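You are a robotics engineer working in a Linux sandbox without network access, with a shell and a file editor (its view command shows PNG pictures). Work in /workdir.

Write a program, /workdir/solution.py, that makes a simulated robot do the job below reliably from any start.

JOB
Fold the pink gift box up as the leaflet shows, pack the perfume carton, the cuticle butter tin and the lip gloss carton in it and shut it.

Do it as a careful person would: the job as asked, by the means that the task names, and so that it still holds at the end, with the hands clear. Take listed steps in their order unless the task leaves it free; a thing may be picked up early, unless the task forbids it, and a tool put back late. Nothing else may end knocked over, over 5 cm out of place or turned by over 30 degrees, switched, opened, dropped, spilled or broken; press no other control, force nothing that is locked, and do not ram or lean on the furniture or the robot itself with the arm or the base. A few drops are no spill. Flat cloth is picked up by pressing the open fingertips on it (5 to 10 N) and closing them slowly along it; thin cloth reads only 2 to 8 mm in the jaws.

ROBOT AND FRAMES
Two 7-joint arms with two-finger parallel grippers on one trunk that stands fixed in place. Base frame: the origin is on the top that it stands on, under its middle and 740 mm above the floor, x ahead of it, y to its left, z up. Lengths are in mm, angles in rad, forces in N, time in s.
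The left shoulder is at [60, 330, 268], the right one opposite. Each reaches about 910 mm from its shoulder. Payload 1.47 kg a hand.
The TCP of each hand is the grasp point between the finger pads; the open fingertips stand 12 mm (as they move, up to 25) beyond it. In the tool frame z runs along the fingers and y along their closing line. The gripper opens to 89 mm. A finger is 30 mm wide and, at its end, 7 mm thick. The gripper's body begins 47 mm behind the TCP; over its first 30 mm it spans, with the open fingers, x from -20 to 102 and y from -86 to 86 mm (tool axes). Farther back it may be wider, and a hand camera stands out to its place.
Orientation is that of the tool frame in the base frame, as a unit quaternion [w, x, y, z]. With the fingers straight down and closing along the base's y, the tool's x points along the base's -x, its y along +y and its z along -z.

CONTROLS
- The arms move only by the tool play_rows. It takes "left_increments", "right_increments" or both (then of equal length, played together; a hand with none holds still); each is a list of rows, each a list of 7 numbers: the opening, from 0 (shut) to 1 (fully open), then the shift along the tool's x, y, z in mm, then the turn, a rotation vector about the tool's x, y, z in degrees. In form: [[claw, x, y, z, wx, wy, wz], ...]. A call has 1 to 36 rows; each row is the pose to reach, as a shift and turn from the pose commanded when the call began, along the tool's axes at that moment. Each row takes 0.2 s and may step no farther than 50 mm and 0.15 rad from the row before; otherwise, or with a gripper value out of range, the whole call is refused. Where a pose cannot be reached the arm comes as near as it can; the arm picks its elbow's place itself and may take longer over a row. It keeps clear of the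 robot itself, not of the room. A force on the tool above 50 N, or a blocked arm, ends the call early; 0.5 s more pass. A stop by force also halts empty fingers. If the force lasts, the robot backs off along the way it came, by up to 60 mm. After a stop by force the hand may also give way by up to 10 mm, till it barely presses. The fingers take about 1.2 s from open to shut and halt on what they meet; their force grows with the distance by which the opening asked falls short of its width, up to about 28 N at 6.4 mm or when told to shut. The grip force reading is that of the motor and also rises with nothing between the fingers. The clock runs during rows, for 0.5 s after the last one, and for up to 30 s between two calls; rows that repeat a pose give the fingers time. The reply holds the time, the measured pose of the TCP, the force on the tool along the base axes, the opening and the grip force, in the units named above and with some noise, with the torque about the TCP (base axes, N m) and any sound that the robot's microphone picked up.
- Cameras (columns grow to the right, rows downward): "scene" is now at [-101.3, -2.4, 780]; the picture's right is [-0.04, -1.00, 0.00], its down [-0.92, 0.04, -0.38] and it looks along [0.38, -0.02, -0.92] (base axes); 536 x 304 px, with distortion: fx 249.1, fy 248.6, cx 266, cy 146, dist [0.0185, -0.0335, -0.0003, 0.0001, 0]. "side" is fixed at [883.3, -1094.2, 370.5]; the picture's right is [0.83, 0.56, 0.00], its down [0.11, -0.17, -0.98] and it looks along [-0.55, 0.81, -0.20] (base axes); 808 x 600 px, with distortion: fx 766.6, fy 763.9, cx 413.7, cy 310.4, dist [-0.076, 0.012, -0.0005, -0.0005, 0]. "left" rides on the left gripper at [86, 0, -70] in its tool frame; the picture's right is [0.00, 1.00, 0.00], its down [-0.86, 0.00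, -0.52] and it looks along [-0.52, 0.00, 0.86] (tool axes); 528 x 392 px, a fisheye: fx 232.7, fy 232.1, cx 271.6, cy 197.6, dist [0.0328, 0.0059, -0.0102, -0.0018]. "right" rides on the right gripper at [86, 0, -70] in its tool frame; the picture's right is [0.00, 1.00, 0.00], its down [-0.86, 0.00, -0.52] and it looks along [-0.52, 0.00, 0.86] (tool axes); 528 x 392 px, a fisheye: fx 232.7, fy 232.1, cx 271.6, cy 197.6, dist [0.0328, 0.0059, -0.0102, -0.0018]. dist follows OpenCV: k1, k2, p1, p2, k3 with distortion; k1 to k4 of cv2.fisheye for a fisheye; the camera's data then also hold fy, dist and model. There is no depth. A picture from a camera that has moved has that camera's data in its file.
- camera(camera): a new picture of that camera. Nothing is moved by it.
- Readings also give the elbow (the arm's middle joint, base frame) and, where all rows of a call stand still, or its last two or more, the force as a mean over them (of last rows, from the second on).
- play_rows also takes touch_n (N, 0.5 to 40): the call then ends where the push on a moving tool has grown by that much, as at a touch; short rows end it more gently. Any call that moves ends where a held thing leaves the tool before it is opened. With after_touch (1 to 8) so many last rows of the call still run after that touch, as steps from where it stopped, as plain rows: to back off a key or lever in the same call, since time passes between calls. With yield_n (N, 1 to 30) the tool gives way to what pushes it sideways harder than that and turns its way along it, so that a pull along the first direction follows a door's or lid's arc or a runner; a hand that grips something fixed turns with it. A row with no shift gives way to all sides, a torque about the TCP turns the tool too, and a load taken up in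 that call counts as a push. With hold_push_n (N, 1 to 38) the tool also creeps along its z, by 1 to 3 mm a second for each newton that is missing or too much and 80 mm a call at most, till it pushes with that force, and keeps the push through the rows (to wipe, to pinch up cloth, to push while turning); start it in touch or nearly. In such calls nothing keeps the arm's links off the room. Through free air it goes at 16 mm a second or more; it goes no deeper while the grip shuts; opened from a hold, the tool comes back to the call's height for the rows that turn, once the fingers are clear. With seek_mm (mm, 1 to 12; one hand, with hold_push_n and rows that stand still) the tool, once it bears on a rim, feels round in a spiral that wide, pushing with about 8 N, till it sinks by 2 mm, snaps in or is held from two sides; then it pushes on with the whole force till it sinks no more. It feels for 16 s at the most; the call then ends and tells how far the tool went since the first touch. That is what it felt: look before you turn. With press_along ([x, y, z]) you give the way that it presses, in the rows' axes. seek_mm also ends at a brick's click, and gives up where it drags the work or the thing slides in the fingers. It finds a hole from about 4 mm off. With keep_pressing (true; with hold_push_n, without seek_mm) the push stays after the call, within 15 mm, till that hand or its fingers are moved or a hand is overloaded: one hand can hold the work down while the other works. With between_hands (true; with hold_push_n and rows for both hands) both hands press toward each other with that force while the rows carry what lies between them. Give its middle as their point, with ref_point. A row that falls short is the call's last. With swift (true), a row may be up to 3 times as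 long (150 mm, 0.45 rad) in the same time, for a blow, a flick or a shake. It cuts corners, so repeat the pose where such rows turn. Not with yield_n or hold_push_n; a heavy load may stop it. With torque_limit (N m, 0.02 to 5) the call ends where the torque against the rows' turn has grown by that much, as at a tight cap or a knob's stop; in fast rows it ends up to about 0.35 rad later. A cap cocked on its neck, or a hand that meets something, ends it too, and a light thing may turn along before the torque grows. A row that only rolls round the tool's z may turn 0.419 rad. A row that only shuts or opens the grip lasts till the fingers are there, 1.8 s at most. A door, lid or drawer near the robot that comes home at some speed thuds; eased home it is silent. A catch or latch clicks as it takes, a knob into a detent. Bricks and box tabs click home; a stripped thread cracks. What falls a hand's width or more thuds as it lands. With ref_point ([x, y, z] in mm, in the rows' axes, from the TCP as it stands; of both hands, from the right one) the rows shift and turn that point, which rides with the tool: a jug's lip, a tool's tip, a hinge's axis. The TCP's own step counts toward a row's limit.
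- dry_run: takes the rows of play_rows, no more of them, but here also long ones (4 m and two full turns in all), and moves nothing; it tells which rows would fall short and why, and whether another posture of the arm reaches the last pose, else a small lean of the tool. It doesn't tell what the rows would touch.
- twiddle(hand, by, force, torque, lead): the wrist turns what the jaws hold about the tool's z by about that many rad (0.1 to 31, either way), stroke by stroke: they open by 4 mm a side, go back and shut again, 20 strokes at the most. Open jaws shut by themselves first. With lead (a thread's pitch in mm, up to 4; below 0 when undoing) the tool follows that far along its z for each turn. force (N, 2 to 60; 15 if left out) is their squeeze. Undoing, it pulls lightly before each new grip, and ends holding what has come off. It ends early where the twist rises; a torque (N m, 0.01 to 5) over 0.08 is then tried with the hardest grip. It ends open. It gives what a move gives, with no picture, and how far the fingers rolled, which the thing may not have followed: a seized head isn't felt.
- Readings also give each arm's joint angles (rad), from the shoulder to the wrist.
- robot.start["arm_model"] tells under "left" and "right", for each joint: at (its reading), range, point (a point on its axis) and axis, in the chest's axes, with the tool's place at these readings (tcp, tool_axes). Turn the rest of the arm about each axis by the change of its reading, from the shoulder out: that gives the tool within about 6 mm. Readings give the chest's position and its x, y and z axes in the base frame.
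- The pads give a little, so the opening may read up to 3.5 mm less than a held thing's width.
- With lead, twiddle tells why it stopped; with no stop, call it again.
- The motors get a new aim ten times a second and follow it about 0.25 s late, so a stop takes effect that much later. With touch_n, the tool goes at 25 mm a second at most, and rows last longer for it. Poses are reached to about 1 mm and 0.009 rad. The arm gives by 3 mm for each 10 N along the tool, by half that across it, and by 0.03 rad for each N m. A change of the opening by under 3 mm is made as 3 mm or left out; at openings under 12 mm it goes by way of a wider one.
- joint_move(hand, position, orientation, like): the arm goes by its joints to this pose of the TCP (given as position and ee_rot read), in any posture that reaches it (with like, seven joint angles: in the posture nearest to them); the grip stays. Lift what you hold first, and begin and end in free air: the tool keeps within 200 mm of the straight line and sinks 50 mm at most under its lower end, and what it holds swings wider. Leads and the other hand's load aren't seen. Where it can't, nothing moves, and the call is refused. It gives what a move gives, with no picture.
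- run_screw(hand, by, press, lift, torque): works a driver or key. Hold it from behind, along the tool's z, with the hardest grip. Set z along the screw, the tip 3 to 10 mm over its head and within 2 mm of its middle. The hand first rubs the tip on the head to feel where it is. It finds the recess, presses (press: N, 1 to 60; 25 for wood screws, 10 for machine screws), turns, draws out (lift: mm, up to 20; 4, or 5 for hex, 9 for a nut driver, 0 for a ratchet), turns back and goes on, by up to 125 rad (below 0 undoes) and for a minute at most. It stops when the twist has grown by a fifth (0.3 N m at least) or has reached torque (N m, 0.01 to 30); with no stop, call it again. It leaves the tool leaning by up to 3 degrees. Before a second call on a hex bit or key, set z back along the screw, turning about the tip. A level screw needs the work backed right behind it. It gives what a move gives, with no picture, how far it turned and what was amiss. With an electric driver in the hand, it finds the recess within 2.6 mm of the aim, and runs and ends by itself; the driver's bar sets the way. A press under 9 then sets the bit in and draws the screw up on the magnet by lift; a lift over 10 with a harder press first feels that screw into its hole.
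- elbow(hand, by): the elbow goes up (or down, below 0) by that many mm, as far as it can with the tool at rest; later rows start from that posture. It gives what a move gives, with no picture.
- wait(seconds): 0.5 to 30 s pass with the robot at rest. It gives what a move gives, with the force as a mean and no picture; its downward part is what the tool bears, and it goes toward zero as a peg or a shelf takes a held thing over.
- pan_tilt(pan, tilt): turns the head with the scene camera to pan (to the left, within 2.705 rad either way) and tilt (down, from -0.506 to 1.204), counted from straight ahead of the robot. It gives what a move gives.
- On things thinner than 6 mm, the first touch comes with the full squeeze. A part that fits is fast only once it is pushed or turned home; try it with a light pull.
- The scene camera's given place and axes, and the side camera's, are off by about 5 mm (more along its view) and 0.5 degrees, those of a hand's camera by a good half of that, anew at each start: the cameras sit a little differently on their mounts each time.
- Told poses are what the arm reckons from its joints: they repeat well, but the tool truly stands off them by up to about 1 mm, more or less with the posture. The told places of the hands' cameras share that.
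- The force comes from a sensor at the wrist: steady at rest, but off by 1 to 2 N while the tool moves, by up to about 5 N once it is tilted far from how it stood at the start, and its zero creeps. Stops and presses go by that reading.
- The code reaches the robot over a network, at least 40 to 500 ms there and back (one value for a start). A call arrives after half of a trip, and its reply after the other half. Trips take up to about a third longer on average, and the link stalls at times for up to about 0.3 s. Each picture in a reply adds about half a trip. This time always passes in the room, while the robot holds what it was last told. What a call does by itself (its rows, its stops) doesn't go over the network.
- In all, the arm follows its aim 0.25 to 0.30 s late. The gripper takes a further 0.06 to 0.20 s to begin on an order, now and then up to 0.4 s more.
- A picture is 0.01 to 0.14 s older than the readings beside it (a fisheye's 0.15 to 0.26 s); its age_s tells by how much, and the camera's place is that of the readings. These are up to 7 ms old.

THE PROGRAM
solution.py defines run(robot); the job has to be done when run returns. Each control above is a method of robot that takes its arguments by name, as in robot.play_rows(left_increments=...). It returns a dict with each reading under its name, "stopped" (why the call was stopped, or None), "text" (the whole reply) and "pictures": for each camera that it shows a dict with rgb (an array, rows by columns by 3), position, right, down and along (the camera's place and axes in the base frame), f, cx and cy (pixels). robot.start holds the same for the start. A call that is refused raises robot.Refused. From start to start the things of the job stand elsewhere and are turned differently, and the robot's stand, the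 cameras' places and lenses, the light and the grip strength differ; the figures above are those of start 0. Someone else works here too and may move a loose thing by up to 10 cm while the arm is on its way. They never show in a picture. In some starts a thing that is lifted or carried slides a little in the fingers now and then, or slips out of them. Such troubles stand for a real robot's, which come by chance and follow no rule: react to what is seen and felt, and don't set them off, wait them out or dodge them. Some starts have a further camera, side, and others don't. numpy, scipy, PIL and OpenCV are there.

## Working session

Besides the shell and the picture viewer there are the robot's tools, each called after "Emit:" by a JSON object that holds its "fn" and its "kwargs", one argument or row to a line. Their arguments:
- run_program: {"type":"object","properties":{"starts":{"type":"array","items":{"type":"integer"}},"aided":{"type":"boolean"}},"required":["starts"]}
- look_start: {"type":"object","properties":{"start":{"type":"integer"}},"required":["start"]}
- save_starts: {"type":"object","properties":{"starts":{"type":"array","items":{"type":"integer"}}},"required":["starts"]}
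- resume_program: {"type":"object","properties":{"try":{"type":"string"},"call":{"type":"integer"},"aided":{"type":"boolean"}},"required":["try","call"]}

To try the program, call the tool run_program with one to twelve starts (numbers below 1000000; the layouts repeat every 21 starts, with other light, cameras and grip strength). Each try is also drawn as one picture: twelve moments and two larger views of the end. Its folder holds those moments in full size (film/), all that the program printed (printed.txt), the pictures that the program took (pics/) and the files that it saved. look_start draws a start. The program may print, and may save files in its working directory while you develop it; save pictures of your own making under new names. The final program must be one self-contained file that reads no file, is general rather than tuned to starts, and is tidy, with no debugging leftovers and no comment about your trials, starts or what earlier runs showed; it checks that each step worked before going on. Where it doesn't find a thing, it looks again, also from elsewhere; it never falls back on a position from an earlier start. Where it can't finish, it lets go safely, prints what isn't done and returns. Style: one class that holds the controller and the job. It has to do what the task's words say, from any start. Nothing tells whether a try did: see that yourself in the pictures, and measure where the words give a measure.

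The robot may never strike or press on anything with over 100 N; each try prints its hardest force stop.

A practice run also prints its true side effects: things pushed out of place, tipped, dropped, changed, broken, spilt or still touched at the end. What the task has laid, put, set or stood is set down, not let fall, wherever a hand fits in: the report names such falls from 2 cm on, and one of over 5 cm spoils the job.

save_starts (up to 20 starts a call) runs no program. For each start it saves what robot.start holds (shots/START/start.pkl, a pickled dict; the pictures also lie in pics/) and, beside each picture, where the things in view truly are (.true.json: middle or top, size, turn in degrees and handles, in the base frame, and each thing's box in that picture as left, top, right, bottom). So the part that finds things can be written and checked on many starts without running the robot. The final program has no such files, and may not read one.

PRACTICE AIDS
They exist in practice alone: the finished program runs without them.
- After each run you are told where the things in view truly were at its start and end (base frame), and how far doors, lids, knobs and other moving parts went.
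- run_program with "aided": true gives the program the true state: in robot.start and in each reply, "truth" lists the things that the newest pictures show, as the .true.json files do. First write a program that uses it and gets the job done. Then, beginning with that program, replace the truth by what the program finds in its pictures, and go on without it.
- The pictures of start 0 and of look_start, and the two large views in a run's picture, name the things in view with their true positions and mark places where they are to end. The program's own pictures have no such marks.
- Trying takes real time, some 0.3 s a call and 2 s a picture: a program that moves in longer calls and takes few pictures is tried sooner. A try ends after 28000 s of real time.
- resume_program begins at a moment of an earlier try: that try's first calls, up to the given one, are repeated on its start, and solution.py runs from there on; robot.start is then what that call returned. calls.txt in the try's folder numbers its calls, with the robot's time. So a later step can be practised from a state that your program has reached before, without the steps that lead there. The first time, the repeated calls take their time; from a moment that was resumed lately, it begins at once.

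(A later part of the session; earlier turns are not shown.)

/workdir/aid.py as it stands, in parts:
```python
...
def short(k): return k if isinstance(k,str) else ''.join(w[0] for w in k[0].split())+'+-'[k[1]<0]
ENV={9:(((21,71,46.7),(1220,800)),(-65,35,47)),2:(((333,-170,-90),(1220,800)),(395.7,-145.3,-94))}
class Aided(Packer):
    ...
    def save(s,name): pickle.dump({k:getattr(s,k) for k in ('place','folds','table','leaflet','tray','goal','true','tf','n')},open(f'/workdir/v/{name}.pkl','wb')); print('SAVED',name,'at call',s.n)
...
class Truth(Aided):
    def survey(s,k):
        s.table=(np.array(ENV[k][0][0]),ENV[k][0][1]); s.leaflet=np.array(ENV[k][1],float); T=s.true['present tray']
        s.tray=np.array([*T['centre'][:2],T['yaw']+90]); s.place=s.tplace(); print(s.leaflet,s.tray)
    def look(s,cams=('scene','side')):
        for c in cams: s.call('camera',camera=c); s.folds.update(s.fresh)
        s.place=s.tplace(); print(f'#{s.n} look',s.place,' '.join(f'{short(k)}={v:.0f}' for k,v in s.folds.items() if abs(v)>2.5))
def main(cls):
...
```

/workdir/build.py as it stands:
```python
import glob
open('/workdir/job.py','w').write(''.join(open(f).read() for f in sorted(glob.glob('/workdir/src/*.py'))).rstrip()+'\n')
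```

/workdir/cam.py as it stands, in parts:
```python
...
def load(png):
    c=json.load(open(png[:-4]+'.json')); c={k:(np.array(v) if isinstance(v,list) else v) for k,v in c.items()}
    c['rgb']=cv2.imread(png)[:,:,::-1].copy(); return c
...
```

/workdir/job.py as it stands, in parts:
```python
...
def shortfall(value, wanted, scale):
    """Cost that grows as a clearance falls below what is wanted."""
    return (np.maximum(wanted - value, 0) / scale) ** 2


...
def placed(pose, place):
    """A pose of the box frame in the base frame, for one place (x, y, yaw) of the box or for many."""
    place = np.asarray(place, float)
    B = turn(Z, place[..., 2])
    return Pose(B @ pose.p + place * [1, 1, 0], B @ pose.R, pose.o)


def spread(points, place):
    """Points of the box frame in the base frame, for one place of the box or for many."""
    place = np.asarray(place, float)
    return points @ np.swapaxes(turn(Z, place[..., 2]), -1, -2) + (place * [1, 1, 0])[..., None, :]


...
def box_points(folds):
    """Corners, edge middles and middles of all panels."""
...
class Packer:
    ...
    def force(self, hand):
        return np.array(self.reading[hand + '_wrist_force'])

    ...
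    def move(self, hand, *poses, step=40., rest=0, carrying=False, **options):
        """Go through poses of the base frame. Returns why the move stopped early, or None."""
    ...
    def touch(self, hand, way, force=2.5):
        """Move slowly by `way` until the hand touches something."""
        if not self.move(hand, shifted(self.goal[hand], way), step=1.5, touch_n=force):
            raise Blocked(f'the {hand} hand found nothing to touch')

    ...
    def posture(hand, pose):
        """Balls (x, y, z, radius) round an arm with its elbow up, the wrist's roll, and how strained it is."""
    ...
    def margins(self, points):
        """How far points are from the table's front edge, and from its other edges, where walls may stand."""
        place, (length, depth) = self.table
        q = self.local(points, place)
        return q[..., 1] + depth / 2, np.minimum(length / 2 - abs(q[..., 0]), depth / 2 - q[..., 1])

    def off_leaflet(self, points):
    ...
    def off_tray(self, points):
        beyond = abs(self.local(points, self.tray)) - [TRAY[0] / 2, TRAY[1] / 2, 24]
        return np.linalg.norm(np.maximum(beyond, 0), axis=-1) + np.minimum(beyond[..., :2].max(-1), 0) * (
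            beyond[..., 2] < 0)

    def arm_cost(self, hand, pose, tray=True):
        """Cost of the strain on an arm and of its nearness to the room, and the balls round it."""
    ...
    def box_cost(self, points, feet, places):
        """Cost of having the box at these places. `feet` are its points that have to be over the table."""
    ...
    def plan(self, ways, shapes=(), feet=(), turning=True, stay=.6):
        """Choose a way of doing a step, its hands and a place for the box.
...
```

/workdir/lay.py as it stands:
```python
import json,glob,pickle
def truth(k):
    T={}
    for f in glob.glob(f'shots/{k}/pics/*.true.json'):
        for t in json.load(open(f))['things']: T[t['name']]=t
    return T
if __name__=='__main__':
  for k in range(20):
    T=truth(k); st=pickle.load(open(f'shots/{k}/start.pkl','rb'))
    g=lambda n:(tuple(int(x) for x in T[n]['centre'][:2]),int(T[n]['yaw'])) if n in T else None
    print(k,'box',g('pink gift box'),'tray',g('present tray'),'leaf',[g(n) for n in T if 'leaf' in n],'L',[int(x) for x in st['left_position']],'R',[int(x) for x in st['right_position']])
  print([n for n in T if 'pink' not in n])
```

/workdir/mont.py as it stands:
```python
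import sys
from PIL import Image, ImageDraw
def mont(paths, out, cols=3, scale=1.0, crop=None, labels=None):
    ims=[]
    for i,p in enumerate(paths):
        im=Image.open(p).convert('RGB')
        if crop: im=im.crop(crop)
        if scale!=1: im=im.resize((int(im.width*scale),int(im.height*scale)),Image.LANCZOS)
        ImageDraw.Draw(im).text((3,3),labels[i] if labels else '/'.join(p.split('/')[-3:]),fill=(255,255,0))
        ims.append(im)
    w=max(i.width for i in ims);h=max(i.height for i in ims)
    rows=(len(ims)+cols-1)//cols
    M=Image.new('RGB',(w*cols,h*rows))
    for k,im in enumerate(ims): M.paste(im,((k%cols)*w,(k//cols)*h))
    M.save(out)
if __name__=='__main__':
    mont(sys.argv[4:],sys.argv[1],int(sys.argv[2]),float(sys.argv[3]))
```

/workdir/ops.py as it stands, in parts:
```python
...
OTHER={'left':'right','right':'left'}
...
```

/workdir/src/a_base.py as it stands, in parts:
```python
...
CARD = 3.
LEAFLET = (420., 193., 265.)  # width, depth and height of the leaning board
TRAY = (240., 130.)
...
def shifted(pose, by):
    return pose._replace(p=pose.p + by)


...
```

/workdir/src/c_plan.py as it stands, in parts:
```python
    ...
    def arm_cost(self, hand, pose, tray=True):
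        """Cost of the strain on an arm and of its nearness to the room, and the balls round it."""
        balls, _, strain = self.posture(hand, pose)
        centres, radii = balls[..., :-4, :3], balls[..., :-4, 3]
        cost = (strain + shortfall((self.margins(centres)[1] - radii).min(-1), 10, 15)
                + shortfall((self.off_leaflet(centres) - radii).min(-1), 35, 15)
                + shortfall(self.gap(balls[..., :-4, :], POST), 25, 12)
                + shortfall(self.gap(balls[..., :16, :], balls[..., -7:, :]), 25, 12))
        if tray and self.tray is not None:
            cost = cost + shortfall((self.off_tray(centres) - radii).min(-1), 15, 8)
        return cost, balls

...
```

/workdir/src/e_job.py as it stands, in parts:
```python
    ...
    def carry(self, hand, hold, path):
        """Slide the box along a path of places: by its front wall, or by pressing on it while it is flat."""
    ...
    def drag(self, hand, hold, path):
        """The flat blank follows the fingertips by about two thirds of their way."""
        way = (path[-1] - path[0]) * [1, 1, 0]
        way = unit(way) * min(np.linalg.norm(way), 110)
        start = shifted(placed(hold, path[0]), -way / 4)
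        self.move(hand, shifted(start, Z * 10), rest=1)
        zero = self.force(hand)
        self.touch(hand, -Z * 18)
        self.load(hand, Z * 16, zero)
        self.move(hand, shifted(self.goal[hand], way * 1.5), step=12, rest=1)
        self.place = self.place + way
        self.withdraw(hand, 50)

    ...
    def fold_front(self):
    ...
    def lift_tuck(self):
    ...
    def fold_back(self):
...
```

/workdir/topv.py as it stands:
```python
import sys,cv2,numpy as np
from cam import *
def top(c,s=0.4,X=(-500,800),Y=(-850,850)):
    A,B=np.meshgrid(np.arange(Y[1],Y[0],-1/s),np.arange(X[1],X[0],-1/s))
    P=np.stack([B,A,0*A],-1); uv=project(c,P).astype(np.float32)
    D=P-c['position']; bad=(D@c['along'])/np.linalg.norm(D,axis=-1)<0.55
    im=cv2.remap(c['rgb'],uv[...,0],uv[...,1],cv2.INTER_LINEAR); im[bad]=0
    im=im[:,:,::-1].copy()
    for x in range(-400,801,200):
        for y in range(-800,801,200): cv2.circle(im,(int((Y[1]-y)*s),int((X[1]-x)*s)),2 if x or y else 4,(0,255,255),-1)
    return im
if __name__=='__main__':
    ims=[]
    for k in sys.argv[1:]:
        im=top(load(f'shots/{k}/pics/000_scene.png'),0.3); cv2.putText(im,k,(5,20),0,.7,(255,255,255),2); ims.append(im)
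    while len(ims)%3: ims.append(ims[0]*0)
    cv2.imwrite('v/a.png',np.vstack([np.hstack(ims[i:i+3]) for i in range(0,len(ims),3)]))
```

View /workdir/runs/031_start9/film.png

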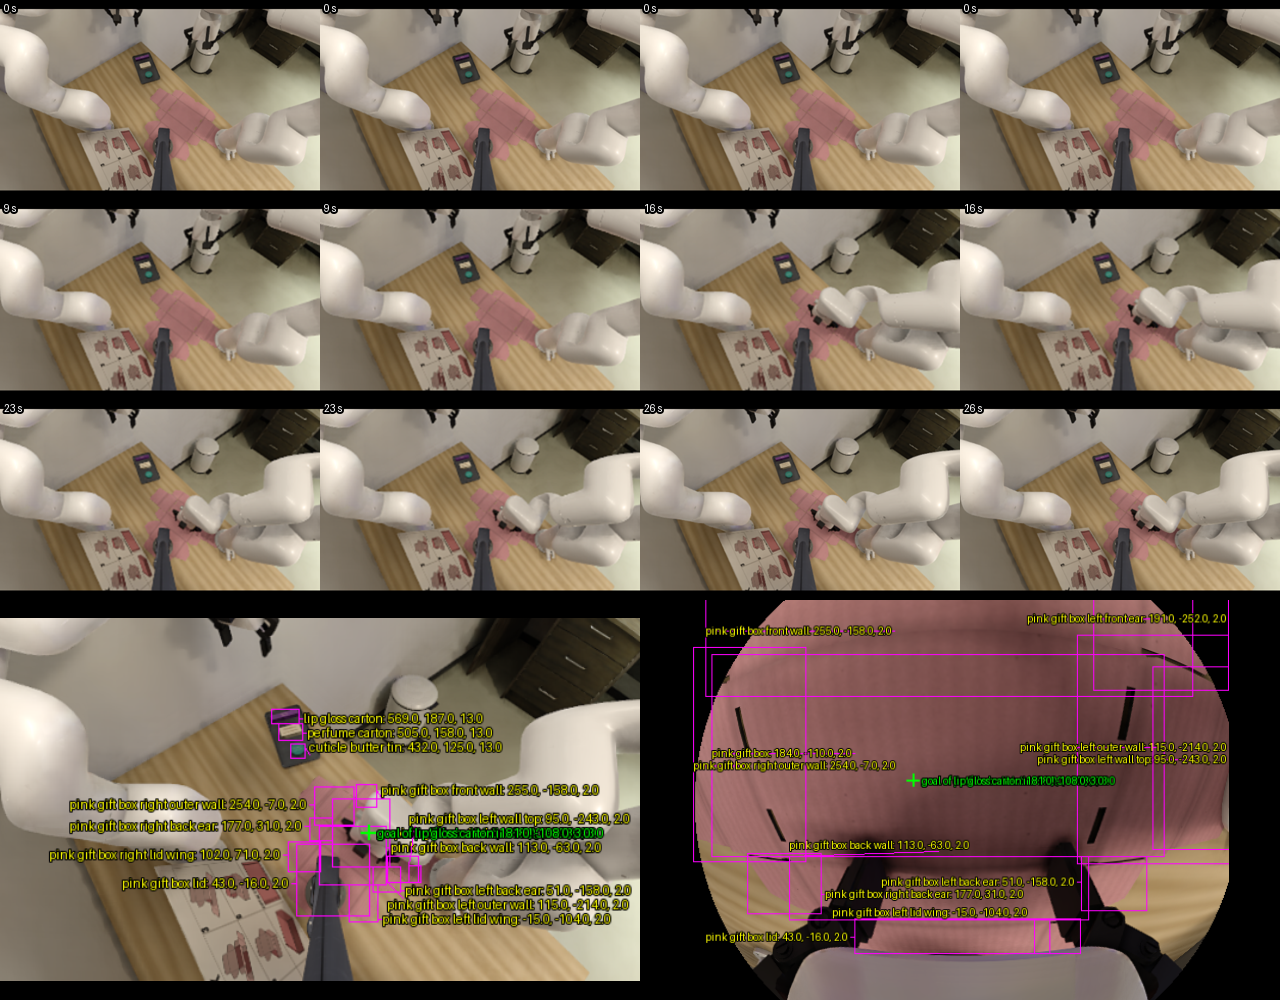

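View /workdir/v/a.png

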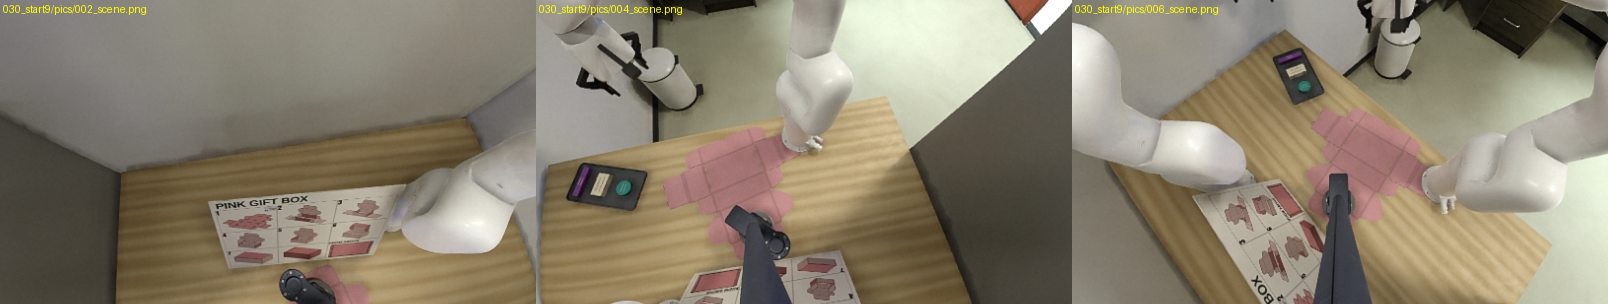

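```bash
cd /workdir && cat runs/031_start9/calls.txt | cut -c1-200; python - <<'E'
import pickle,numpy as np
for l in pickle.load(open('runs/031_start9/log.pkl','rb'))[4:]:
    if 'right_position' in l: print(l['t'],l['right_position'],l['right_wrist_force'],l['right_moment'],l['right_opening'],l['right_gripper_force'],l['stopped'])
E
cat cam.py; grep -l leaflet shots/*/pics/*.true.json | wc -l; python - <<'E'
import sys; sys.path.insert(0,'/workdir')
from lay import truth
import numpy as np
for k in range(20):
    T=truth(k); b=T['pink gift box']; L=T.get('gift box leaflet'); t=T.get('present tray')
    def loc(c):
        a=np.radians(b['yaw']); d=np.array(c[:2])-b['centre'][:2]; return np.round([d[0]*np.cos(a)+d[1]*np.sin(a),-d[0]*np.sin(a)+d[1]*np.cos(a)])
    print(k,b['centre'][:2],b['yaw'],'L',L and (L['centre'],L['yaw'],loc(L['centre'])),'T',t and (t['centre'][:2],t['yaw'],loc(t['centre'])))
E
```

```text
1 0.1 s camera
2 0.4 s camera
3 8.8 s play_rows
4 16.5 s play_rows
5 17.6 s play_rows
6 18.9 s play_rows
7 21.2 s play_rows
8 22.6 s play_rows
9 23.6 s play_rows
10 24.7 s play_rows
11 25.9 s play_rows
17.6 [133.8, -80.6, 65.7] [-0.1, 0.2, -0.1] [-0.02, -0.03, 0.01] 88.7 0.0 None
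18.9 [129.3, -107.6, 25.5] [-0.2, 0.2, -0.1] [-0.02, -0.03, 0.01] 88.7 0.1 None
21.2 [129.4, -107.6, 15.4] [0.0, 0.3, 0.8] [-0.08, -0.01, 0.01] 88.7 0.1 stopped in row 9 (right hand): the force on the tool changed by as much as was asked; the commanded pose now lies on the row's line, as far along as the tool got
22.6 [129.3, -107.8, 15.0] [-0.7, 0.2, 13.5] [-0.22, 0.13, -0.02] 89.3 0.5 None
23.6 [129.3, -107.8, 15.0] [-1.0, -1.2, 17.3] [-0.23, 0.1, -0.01] 89.3 0.4 None
24.7 [129.3, -107.8, 15.0] [-0.7, -1.4, 17.6] [-0.2, 0.15, -0.02] 89.3 0.6 None
25.9 [130.8, -99.2, 15.3] [0.4, -0.6, 3.0] [0.17, -0.07, -0.02] 89.3 0.3 stopped in row 3 (right hand): the force on the tool passed its limit at 50 N (the readings are from after the stop); the commanded pose is now the measured one
import numpy as np, json, cv2
def load(png):
    c=json.load(open(png[:-4]+'.json')); c={k:(np.array(v) if isinstance(v,list) else v) for k,v in c.items()}
    c['rgb']=cv2.imread(png)[:,:,::-1].copy(); return c
def project(c,P):
    P=np.asarray(P,float); D=P-c['position']; X=D@c['right'];Y=D@c['down'];Z=D@c['along']; k=c['dist']
    if c['model']=='fisheye':
        r=np.hypot(X,Y)+1e-9; t=np.arctan2(r,Z); t2=t*t; s=t*(1+t2*(k[0]+t2*(k[1]+t2*(k[2]+t2*k[3]))))/r; x=X*s;y=Y*s
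    else:
        x=X/Z;y=Y/Z;r2=x*x+y*y; g=1+r2*(k[0]+r2*(k[1]+r2*k[4])); x,y=x*g+2*k[2]*x*y+k[3]*(r2+2*x*x),y*g+k[2]*(r2+2*y*y)+2*k[3]*x*y
    return np.stack([c['cx']+c['f']*x,c['cy']+c['fy']*y],-1)
def rect(c,o,a,b,ar,br,s=1.0):
    A,B=np.meshgrid(np.arange(ar[0],ar[1],1/s),np.arange(br[0],br[1],1/s))
    uv=project(c,np.array(o)+A[...,None]*np.array(a)+B[...,None]*np.array(b)).astype(np.float32)
    return cv2.remap(c['rgb'],uv[...,0],uv[...,1],cv2.INTER_CUBIC)
40
0 [195.0, -210.0] 90.0 L None T ([241.0, 230.0], -6.0, array([440., -46.]))
1 [188.0, -153.0] 104.0 L None T ([233.0, 241.0], -160.0, array([ 371., -139.]))
2 [100.0, -158.0] -94.0 L ([492.0, -152.0, 133.0], -94.0, array([-33., 391.])) T ([177.0, -548.0], -83.0, array([384., 104.]))
3 [98.0, -140.0] -87.0 L ([482.0, -169.0, 133.0], -89.0, array([ 49., 382.])) T ([214.0, -550.0], 116.0, array([416.,  94.]))
4 [102.0, -144.0] -83.0 L ([493.0, -145.0, 133.0], -82.0, array([ 49., 388.])) T ([212.0, -549.0], 113.0, array([415.,  60.]))
5 [210.0, -188.0] 116.0 L None T ([164.0, 190.0], -98.0, array([ 360., -124.]))
6 [144.0, -140.0] 71.0 L None T ([434.0, 50.0], 142.0, array([ 274., -212.]))
7 [42.0, -169.0] -84.0 L ([442.0, -303.0, 133.0], -93.0, array([175., 384.])) T ([56.0, -556.0], -174.0, array([386., -27.]))
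8 [162.0, 44.0] 72.0 L None T ([128.0, 495.0], -71.0, array([418., 172.]))
9 [184.0, -114.0] 56.0 L None T ([496.0, 154.0], -65.0, array([ 397., -109.]))
10 [117.0, -132.0] 82.0 L None T ([381.0, 81.0], 108.0, array([ 248., -232.]))
11 [103.0, -153.0] -92.0 L ([486.0, -153.0, 133.0], -90.0, array([-13., 383.])) T ([165.0, -502.0], 95.0, array([347.,  74.]))
12 [119.0, -155.0] -71.0 L ([460.0, -269.0, 133.0], -108.0, array([219., 285.])) T ([108.0, -560.0], 28.0, array([ 379., -142.]))
13 [152.0, -106.0] 107.0 L None T ([224.0, 266.0], 180.0, array([ 335., -178.]))
14 [113.0, -123.0] -86.0 L ([491.0, -156.0, 133.0], -86.0, array([ 59., 375.])) T ([225.0, -518.0], -132.0, array([402.,  84.]))
15 [209.0, -132.0] 101.0 L None T ([121.0, 189.0], 90.0, array([332.,  25.]))
16 [87.0, -159.0] -102.0 L ([473.0, -269.0, 133.0], -97.0, array([ 27., 400.])) T ([209.0, -542.0], -14.0, array([349., 199.]))
17 [142.0, 83.0] 111.0 L None T ([85.0, 503.0], 83.0, array([413., -97.]))
18 [55.0, -163.0] -84.0 L ([434.0, -154.0, 133.0], -81.0, array([ 31., 378.])) T ([82.0, -527.0], -71.0, array([365., -11.]))
19 [112.0, -170.0] -91.0 L ([487.0, -161.0, 133.0], -92.0, array([-16., 375.])) T ([105.0, -560.0], -149.0, array([390.,  -0.]))
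```

```bash
cd /workdir && cat >> cam.py <<'E'
def ray(c,uv):
    p=np.array(uv,float).reshape(-1,1,2); K=np.array([[c['f'],0,c['cx']],[0,c['fy'],c['cy']],[0,0,1]])
    n=(cv2.fisheye.undistortPoints(p,K,np.array(c['dist'])) if c['model']=='fisheye' else cv2.undistortPoints(p,K,np.array(c['dist'])))[:,0]
    return n[:,:1]*c['right']+n[:,1:]*c['down']+c['along']
def hit(c,uv,z=0):
    r=ray(c,uv); return c['position']+r*((z-c['position'][2])/r[:,2:])
E
python - <<'E'
from cam import *
c=load('runs/030_start9/pics/002_scene.png')
print(hit(c,[(229,268),(373,254)]), hit(c,[(209,202),(407,185)],265))
import topv
ims=[topv.top(load(f'runs/030_start9/pics/00{k}_scene.png'),0.35,(-800,800),(-850,850)) for k in (2,4,6)]
cv2.imwrite('v/a.png',np.hstack(ims))
E
```

```text
[[-234.70456136  -80.32691921    0.        ]
 [  86.8994298   199.83346401    0.        ]] [[-333.96281197   34.53679594  265.        ]
 [ -11.72964416  314.13730931  265.        ]]
```

View /workdir/v/a.png

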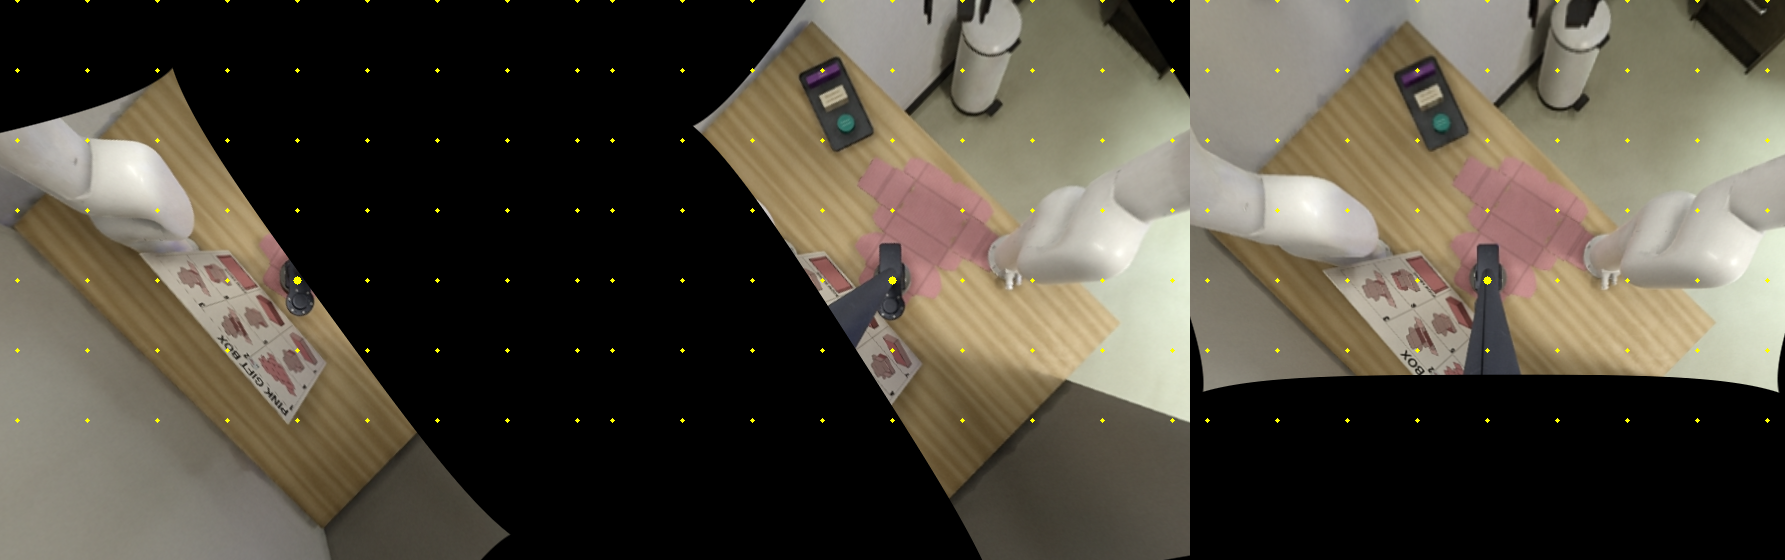

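```bash
cd /workdir && python mont.py v/a.png 4 0.75 $(for k in $(seq 0 19); do echo shots/$k/pics/000_scene.png; done)
```

```text
(no output)
```

View /workdir/v/a.png

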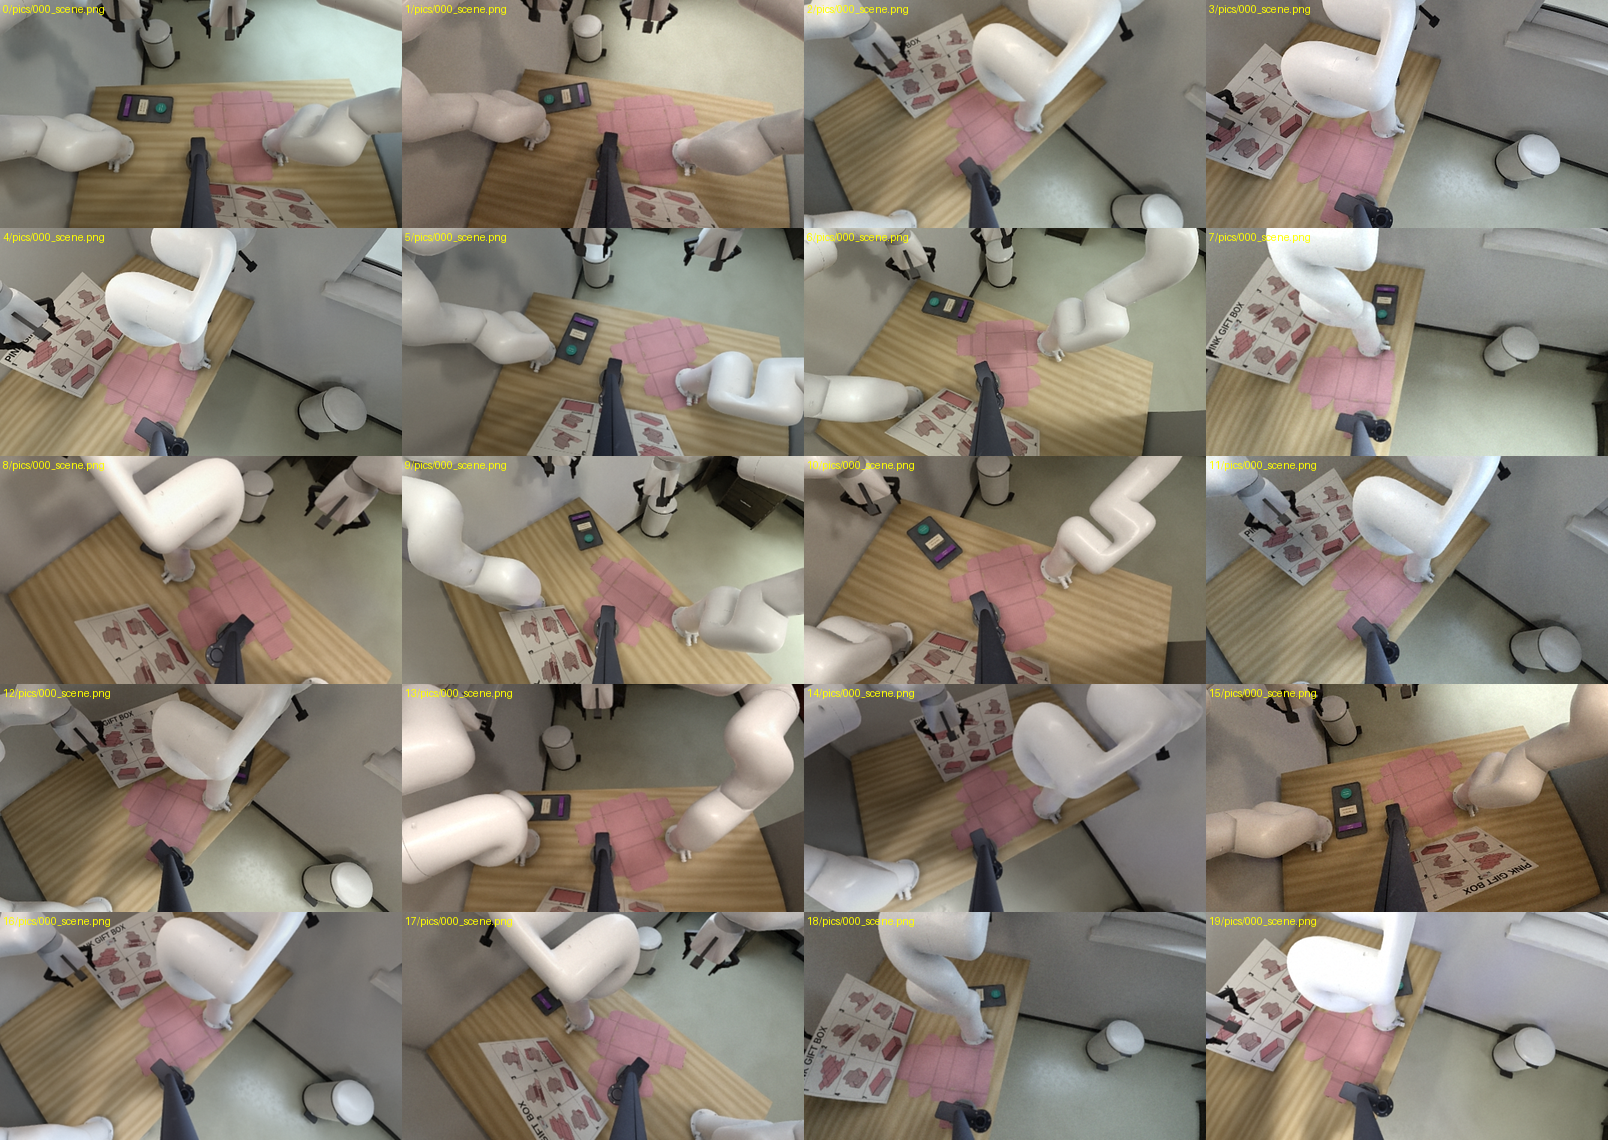

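```bash
cd /workdir && sed -i 's/(-65,35,47)/(-74,60,41)/' aid.py && sed -i 's/LEAFLET = (420., 193., 265.)/LEAFLET = (420., 152., 265.)/' src/a_base.py && python - <<'E'
s=open('src/e_job.py').read()
s=s.replace("""        zero = self.force(hand)
        self.touch(hand, -Z * 18)
        self.load(hand, Z * 16, zero)
        self.move(hand, shifted(self.goal[hand], way * 1.5), step=12, rest=1)
""","""        self.touch(hand, -Z * 18)
        self.move(hand, self.goal[hand], rest=3, hold_push_n=10)
        self.move(hand, shifted(self.goal[hand], way * 1.5), step=7, hold_push_n=10)
""")
open('src/e_job.py','w').write(s)
E
python build.py; cat > solution.py <<'E'
import sys; sys.path.insert(0,'/workdir')
from aid import *
@main(Truth)
def run(d):
    d.survey(9); d.look()
    d.fold_front(); d.look(); d.save('s9a')
    d.lift_tuck(); d.look(); d.save('s9b')
    d.fold_back(); d.look(); d.save('s9c')
E
cat > offline.py <<'E'
from aid import *
from lay import truth
class R: pass
def make(k):
    r=R(); r.start=pickle.load(open(f'shots/{k}/start.pkl','rb')); d=Truth(r); T=truth(k)
    d.table=(np.array(ENV[k][0][0]),ENV[k][0][1]); d.leaflet=np.array(ENV[k][1],float); t=T['present tray']; d.tray=np.array([*t['centre'][:2],t['yaw']+90])
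    b=T['pink gift box']; d.place=np.array([*b['centre'][:2],b['yaw']]); return d
class Stop(Exception): pass
def plans(d):
    def prep(ways,shapes=(),**o):
        t=time.time(); c,way,hand,place,carry=d.plan(ways,shapes,**o); print('  ',round(c,2),hand,place,way.get('tag'),carry and carry[0],round(time.time()-t,1),'s'); d.place=place; raise Stop
    d.prepare=prep
    def go(f,*a,**after):
        print(f.__name__,a,end='')
        try: f(*a)
        except Stop: pass
    go(d.fold_front); d.folds['front']=86
    go(d.lift_tuck); d.folds['tuck']=25
    go(d.fold_back); d.folds['back']=78
    for s in (1,-1):
        for w in (-1,1): go(d.fold_ear,s,w); d.folds['back ear' if w>0 else 'front ear',s]=82
        go(d.raise_side,s); d.folds['outer',s]=50
        go(d.roll_side,s); d.folds.update({(n,s):90 for n in('outer','top','inner')})
if __name__=='__main__': plans(make(int(sys.argv[1])))
E
python offline.py 9
```

```text
fold_front ()   64.69 right [ 160. -125.   56.] (-1, array([-1., -0., -0.])) right 1.4 s
lift_tuck ()   5.62 left [185. -50. -15.] (45, array([1., 0., 0.]), 15) right 2.3 s
fold_back ()   28.94 left [185. -50. -15.] 1 None 2.1 s
fold_ear (1, -1)   3.8 left [310. 200.  75.] None right 2.4 s
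fold_ear (1, 1)   0.1 left [310. 200.  75.] None None 0.6 s
raise_side (1,)   1.61 left [285. 250.  90.] None right 1.1 s
roll_side (1,)   1.39 left [310. 200.  75.] None right 0.7 s
fold_ear (-1, -1)   1.72 right [335. 275.  45.] None right 2.1 s
fold_ear (-1, 1)   2.35 right [285. 450. 105.] None left 1.5 s
raise_side (-1,)   3.46 right [260. 400. 105.] None left 1.4 s
roll_side (-1,)   0.69 right [310. 375. 105.] None left 0.7 s
```

```bash
cd /workdir && cat > why.py <<'E'
from offline import *
def arm_terms(d,hand,pose):
    balls,roll,strain=d.posture(hand,pose); c,r=balls[:-4,:3],balls[:-4,3]
    return dict(p=pose.p,strain=round(float(strain),1),roll=int(roll),wall=int((d.margins(c)[1]-r).min()),leaf=int((d.off_leaflet(c)-r).min()),post=int(d.gap(balls[:-4],POST)),own=int(d.gap(balls[:16],balls[-7:])),tray=int((d.off_tray(c)-r).min()),cost=round(float(d.arm_cost(hand,pose)[0]),1)),balls
def explain(d,way,hand,place,shapes=()):
    place=np.array(place,float); pts=np.vstack([box_points(d.folds)]+[box_points({**d.folds,**s}) for s in shapes]); floor=np.array([(u,v,0) for u in(-75,75) for v in(-40,40)],float); w=spread(pts,place)
    print('box',d.box_cost(pts,floor,place[None]),'feet',np.minimum(*d.margins(spread(floor,place))).min().round(),'wall',d.margins(w)[1].min().round(),'leaf',d.off_leaflet(w).min().round(),'tray',d.off_tray(w).min().round())
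    hb=None
    if way.get('hold'): t,hb=arm_terms(d,OTHER[hand],placed(way['hold'],place)); print(' hold',t)
    W=way['work']
    for k in sorted(set(np.linspace(0,len(W)-1,6).round().astype(int))):
        P=placed(W[k],place); t,b=arm_terms(d,hand,P); print(' ',k,t,'gap',hb is not None and (int(min(d.gap(b[13:],hb),d.gap(b,hb[13:]))),int(d.gap(b[:13],hb[:13]))),'edge',int(np.minimum(*d.margins(P.p))))
def ways_of(d,f,*a):
    got=[]
    def prep(ways,shapes=(),**o): got.extend([ways,shapes]); raise Stop
    d.prepare=prep
    try: f(*a)
    except Stop: pass
    return got
E
python - <<'E'
from why import *
d=make(9); ways,sh=ways_of(d,d.fold_front)
for w in ways[::1]:
    for h in ['left']:
        print(w['tag'],h); explain(d,w,h,d.place,sh)
E
grep -n "def front\|def hold2" -A22 ops.py dev.py | head -70
```

```text
(1, array([1., 0., 0.])) left
box [1.4] feet 103.0 wall 357.0 leaf 11.0 tray 58.0
 hold {'p': array([200.7, -44.3,  25.6]), 'strain': 0.0, 'roll': -13, 'wall': 318, 'leaf': 206, 'post': 65, 'own': 235, 'tray': 115, 'cost': 0.0}
  0 {'p': array([ 327.2, -150.3,   27.1]), 'strain': 0.0, 'roll': 26, 'wall': 179, 'leaf': -29, 'post': 137, 'own': 326, 'tray': 168, 'cost': 18.6} gap (-18, 63) edge 25
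  1 {'p': array([ 273.8, -210.8,   27.1]), 'strain': 0.0, 'roll': 34, 'wall': 171, 'leaf': -37, 'post': 105, 'own': 336, 'tray': 244, 'cost': 23.1} gap (-56, 103) edge 22
  2 {'p': array([ 229.2, -180.7,   71.8]), 'strain': 0.0, 'roll': 37, 'wall': 167, 'leaf': -39, 'post': 107, 'own': 326, 'tray': 257, 'cost': 24.9} gap (-71, 74) edge 75
  3 {'p': array([ 192. , -155.6,   50.4]), 'strain': 0.0, 'roll': 40, 'wall': 164, 'leaf': -41, 'post': 103, 'own': 314, 'tray': 258, 'cost': 26.2} gap (-58, 41) edge 120
(1, array([-1., -0., -0.])) left
box [1.4] feet 103.0 wall 357.0 leaf 11.0 tray 58.0
 hold {'p': array([200.7, -44.3,  25.6]), 'strain': 4.7, 'roll': 166, 'wall': 318, 'leaf': 206, 'post': 65, 'own': 183, 'tray': 162, 'cost': 4.7}
  0 {'p': array([ 327.2, -150.3,   27.1]), 'strain': 0.0, 'roll': 26, 'wall': 179, 'leaf': -29, 'post': 137, 'own': 326, 'tray': 168, 'cost': 18.6} gap (-18, 63) edge 25
  1 {'p': array([ 273.8, -210.8,   27.1]), 'strain': 0.0, 'roll': 34, 'wall': 171, 'leaf': -37, 'post': 105, 'own': 336, 'tray': 244, 'cost': 23.1} gap (-56, 82) edge 22
  2 {'p': array([ 229.2, -180.7,   71.8]), 'strain': 0.0, 'roll': 37, 'wall': 167, 'leaf': -39, 'post': 107, 'own': 326, 'tray': 257, 'cost': 24.9} gap (-71, 40) edge 75
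  3 {'p': array([ 192. , -155.6,   50.4]), 'strain': 0.0, 'roll': 40, 'wall': 164, 'leaf': -41, 'post': 103, 'own': 314, 'tray': 258, 'cost': 26.2} gap (-58, 1) edge 120
(-1, array([1., 0., 0.])) left
box [1.4] feet 103.0 wall 357.0 leaf 11.0 tray 58.0
 hold {'p': array([ 125.6, -155.6,   25.6]), 'strain': 65.9, 'roll': -42, 'wall': 85, 'leaf': 249, 'post': 77, 'own': 13, 'tray': 301, 'cost': 66.8}
  0 {'p': array([ 271.3, -233.2,   27.1]), 'strain': 0.0, 'roll': 35, 'wall': 169, 'leaf': -38, 'post': 97, 'own': 342, 'tray': 264, 'cost': 23.7} gap (80, 63) edge 9
  1 {'p': array([ 307.3, -161. ,   27.1]), 'strain': 0.0, 'roll': 29, 'wall': 176, 'leaf': -32, 'post': 129, 'own': 326, 'tray': 186, 'cost': 20.0} gap (115, 82) edge 32
  2 {'p': array([ 262.7, -130.9,   71.8]), 'strain': 0.0, 'roll': 32, 'wall': 173, 'leaf': -35, 'post': 134, 'own': 316, 'tray': 202, 'cost': 21.8} gap (92, 40) edge 85
  3 {'p': array([ 225.6, -105.9,   50.4]), 'strain': 0.0, 'roll': 35, 'wall': 170, 'leaf': -37, 'post': 104, 'own': 303, 'tray': 203, 'cost': 23.6} gap (48, 1) edge 129
(-1, array([-1., -0., -0.])) left
box [1.4] feet 103.0 wall 357.0 leaf 11.0 tray 58.0
 hold {'p': array([ 125.6, -155.6,   25.6]), 'strain': 65.9, 'roll': 137, 'wall': 85, 'leaf': 249, 'post': 97, 'own': -1, 'tray': 330, 'cost': 70.9}
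  0 {'p': array([ 271.3, -233.2,   27.1]), 'strain': 0.0, 'roll': 35, 'wall': 169, 'leaf': -38, 'post': 97, 'own': 342, 'tray': 264, 'cost': 23.7} gap (80, 63) edge 9
  1 {'p': array([ 307.3, -161. ,   27.1]), 'strain': 0.0, 'roll': 29, 'wall': 176, 'leaf': -32, 'post': 129, 'own': 326, 'tray': 186, 'cost': 20.0} gap (132, 103) edge 32
  2 {'p': array([ 262.7, -130.9,   71.8]), 'strain': 0.0, 'roll': 32, 'wall': 173, 'leaf': -35, 'post': 134, 'own': 316, 'tray': 202, 'cost': 21.8} gap (104, 74) edge 85
  3 {'p': array([ 225.6, -105.9,   50.4]), 'strain': 0.0, 'roll': 35, 'wall': 170, 'leaf': -37, 'post': 104, 'own': 303, 'tray': 203, 'cost': 23.6} gap (76, 41) edge 129
dev.py:218:def hold2(d,h,p,R,o=0,n=25):
dev.py-219-    off=(0,0,tipz(o*88.7)-TIP)
dev.py-220-    d.mv(h,[tip(p+Z*90,R,o,off),tip(p+Z*8,R,o,off)],hold=2,tag='-'); F0=d.F(h)
dev.py-221-    d.mv(h,tip(p-Z*8,R,o,off),touch_n=3,step=2,tag='-')
dev.py-222-    servo(d,h,Z*n,F0,n=2,tol=2.5,tag='hold')
dev.py-223-def flick(d,h,piv,e0,r,top,N=12,inw=2,nrow=3,half=15,slow=False,name='front wall',R=None):
dev.py-224-    R=down(hdg(e0)) if R is None else R
dev.py-225-    P=lambda rr,z: piv+e0*(rr+half)+Z*(z+TIP)
dev.py-226-    d.mv(h,[(P(r+6,60),R,0),(P(r+6,5),R,0)],hold=2,tag='-'); F0=d.F(h)
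dev.py-227-    d.mv(h,(P(r+6,-5),),touch_n=2,step=1,tag='-'); z0=d.cmd[h][0][2]-TIP
dev.py-228-    C=comp(d,h); off=-C@(e0*(N+1)+Z*3)
dev.py-229-    d.mv(h,[(P(r,z0-.5),),(P(r,z0)+off,)],step=5,hold=1,tag='load')
dev.py-230-    servo(d,h,e0*(N+1)+Z*3,F0,n=1,tol=2.5,tag='load2')
dev.py-231-    p0=d.cmd[h][0]+C@(Z*3)
dev.py-232-    th=np.radians(np.linspace(0,top,nrow+1)[1:])
dev.py-233-    w=[(p0+e0*((r-inw*t/th[-1])*np.cos(t)-r)+Z*(r-inw*t/th[-1])*np.sin(t)+C@(e0*N)-C@((e0*np.cos(t)+Z*np.sin(t))*N),) for t in th]
dev.py-234-    if slow:
dev.py-235-        for x in w: d.mv(h,x,step=50,tag='arc'); print('     now',d.seen[name]['now'])
dev.py-236-    else: d.mv(h,w,step=50,tag='arc'); print('     now',d.seen[name]['now'])
dev.py:237:def hold2(d,h,p,R,o=0,n=25):
dev.py-238-    off=(0,0,tipz(o*88.7)-TIP)
dev.py-239-    d.mv(h,[tip(p+Z*90,R,o,off),tip(p+Z*8,R,o,off)],hold=2,tag='-'); F0=d.F(h)
dev.py-240-    d.mv(h,tip(p-Z*8,R,o,off),touch_n=3,step=2,tag='-')
dev.py-241-    a=unit(-comp(d,h)@Z)
dev.py-242-    d.mv(h,(d.cmd[h][0],),hold=10,hold_push_n=float(n*-a[2]),keep_pressing=True,press_along=[float(x) for x in R.T@a],tag='hold')
```

```bash
cd /workdir && python - <<'E'
s=open('src/c_plan.py').read()
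s=s.replace("shortfall((self.off_leaflet(centres) - radii).min(-1), 35, 15)","shortfall((self.off_leaflet(centres) - radii)[..., :-3].min(-1), 35, 15)")
open('src/c_plan.py','w').write(s)
E
python build.py; python offline.py 9; python offline.py 2; python - <<'E'
from why import *
d=make(9); ways,sh=ways_of(d,d.fold_front)
w=ways[0]; explain(d,w,'right',d.place,sh)
E
grep -n "hold2\|flick" -B2 -A8 ops.py | head -60
```

```text
fold_front ()   4.11 right [ 210. -100.   56.] (1, array([1., 0., 0.])) left 0.9 s
lift_tuck ()   0.79 right [ 185. -150.   75.] (-45, array([-0., -1., -0.]), 15) left 1.1 s
fold_back ()   4.55 right [285. -75. 105.] 1 left 2.2 s
fold_ear (1, -1)   1.08 right [335.   0. 165.] None left 0.6 s
fold_ear (1, 1)   1.36 left [260. 125.  75.] None left 1.1 s
raise_side (1,)   0.73 left [260. 125.  75.] None None 1.0 s
roll_side (1,)   0.49 left [260. 125.  75.] None None 0.6 s
fold_ear (-1, -1)   1.02 right [310.  50. 120.] None left 0.7 s
fold_ear (-1, 1)   0.0 right [310.  50. 120.] None None 0.6 s
raise_side (-1,)   1.52 right [260. 100. 105.] None left 1.2 s
roll_side (-1,)   0.0 right [260. 100. 105.] None None 0.7 s
fold_front ()   29.84 right [210. 175. -94.] (1, array([1., 0., 0.])) left 0.3 s
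lift_tuck ()   0.85 left [235. 175. -75.] (-45, array([1., 0., 0.]), 15) right 1.7 s
fold_back ()   5.34 left [160.  25. -45.] 1 right 3.6 s
fold_ear (1, -1)   0.7 left [185.  75. -45.] None left 1.0 s
fold_ear (1, 1)   1.19 left [185. 175.   0.] None right 1.5 s
raise_side (1,)   1.5 right [285. 150.   0.] None right 1.5 s
roll_side (1,)   1.06 left [285.  75.  60.] None left 1.0 s
fold_ear (-1, -1)   0.97 right [335. 150.  30.] None left 1.1 s
fold_ear (-1, 1)   1.33 right [210.  50. 120.] None left 1.0 s
raise_side (-1,)   0.73 right [210.  50. 120.] None None 2.1 s
roll_side (-1,)   0.0 right [210.  50. 120.] None None 1.2 s
box [1.4] feet 103.0 wall 357.0 leaf 11.0 tray 58.0
 hold {'p': array([200.7, -44.3,  25.6]), 'strain': 0.1, 'roll': 84, 'wall': 171, 'leaf': -36, 'post': 65, 'own': 221, 'tray': 115, 'cost': 0.1}
  0 {'p': array([ 327.2, -150.3,   27.1]), 'strain': 0.0, 'roll': -67, 'wall': 279, 'leaf': 376, 'post': 208, 'own': 209, 'tray': 168, 'cost': 0.0} gap (99, 63) edge 25
  1 {'p': array([ 273.8, -210.8,   27.1]), 'strain': 1.1, 'roll': -63, 'wall': 238, 'leaf': 386, 'post': 202, 'own': 133, 'tray': 244, 'cost': 1.1} gap (132, 103) edge 22
  2 {'p': array([ 229.2, -180.7,   71.8]), 'strain': 2.6, 'roll': -75, 'wall': 156, 'leaf': 355, 'post': 161, 'own': 111, 'tray': 257, 'cost': 2.6} gap (104, 74) edge 75
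  3 {'p': array([ 192. , -155.6,   50.4]), 'strain': 5.0, 'roll': -86, 'wall': 175, 'leaf': 307, 'post': 113, 'own': 105, 'tray': 258, 'cost': 5.0} gap (76, 41) edge 120
40-        s.mv(h,(s.cmd[h][0],),hold=10,hold_push_n=float(n*-a[2]),keep_pressing=True,press_along=[float(x) for x in s.cmd[h][1].T@a],tag='hold')
41-    def unhold(s,h): s.mv(h,(s.pos(h)+Z*25,),tag='-')
42:    def flick(s,h,piv,e,r,R,top=42,N=11,name='front wall',safe=290):
43-        piv=s.W(*piv); e0=s.B@[*e,0]; R=s.B@R; half=15 if abs(R[:,0]@e0)>.7 else 7
44-        P=lambda rr,z: piv+e0*(rr+half)+Z*(z+TIP)
45-        s.travel(h,(P(r+6,5),R,0),safe); F0=s.F(h)
46-        s.mv(h,(P(r+6,-5),),touch_n=2,step=1,tag='-'); z0=s.cmd[h][0][2]-TIP
47-        C=comp(s,h); Fd=e0*(N+1)+Z*3
48-        s.mv(h,[(P(r,z0-.5),),(P(r,z0)-C@Fd*.8,)],step=5,hold=1,tag='-')
49-        servo(s,h,Fd,F0,n=2,tol=2.5,tag='load')
50-        p0=s.cmd[h][0]+C@(Z*3+e0*N); w=[]
--
52-            e1=e0*np.cos(t)+Z*np.sin(t); w.append((p0+(e1-e0)*r-C@(e1*N),))
53-        s.mv(h,w,step=50,hold=6,tag='arc'); m=s.now(name)
54:        s.mv(h,[(P(r+14,r*.6),),(P(r+14,3),)],tag='-'); print('  flick',m,'->',s.now(name))
55-    def push_wall(s,h,u,th0,top=150,dwell=8,R=None):
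56-        R=ori(0,0,(0,-1)); w=[]
57-        def P(rho,z): return closed([u,-54-rho,max(z,2.5)],R,-15,0)
58-        w=[P(75,2.5)]
59-        for th in np.r_[np.arange(th0,90,8),90]:
60-            t=np.radians(th); w.append(P(63*np.cos(t)+1.5-np.interp(th,[30,60],[3,0]),63*np.sin(t)-np.interp(th,[30,90],[63*np.sin(np.radians(th0))-2.5,16])))
61-        for th in np.linspace(90,top,7)[1:]:
62-            t=np.radians(th); r=np.interp(th,[90,150],[47,44]); w.append(P(r*np.cos(t)+1.5*np.sin(t),1.5+r*np.sin(t)-1.5*np.cos(t)))
```

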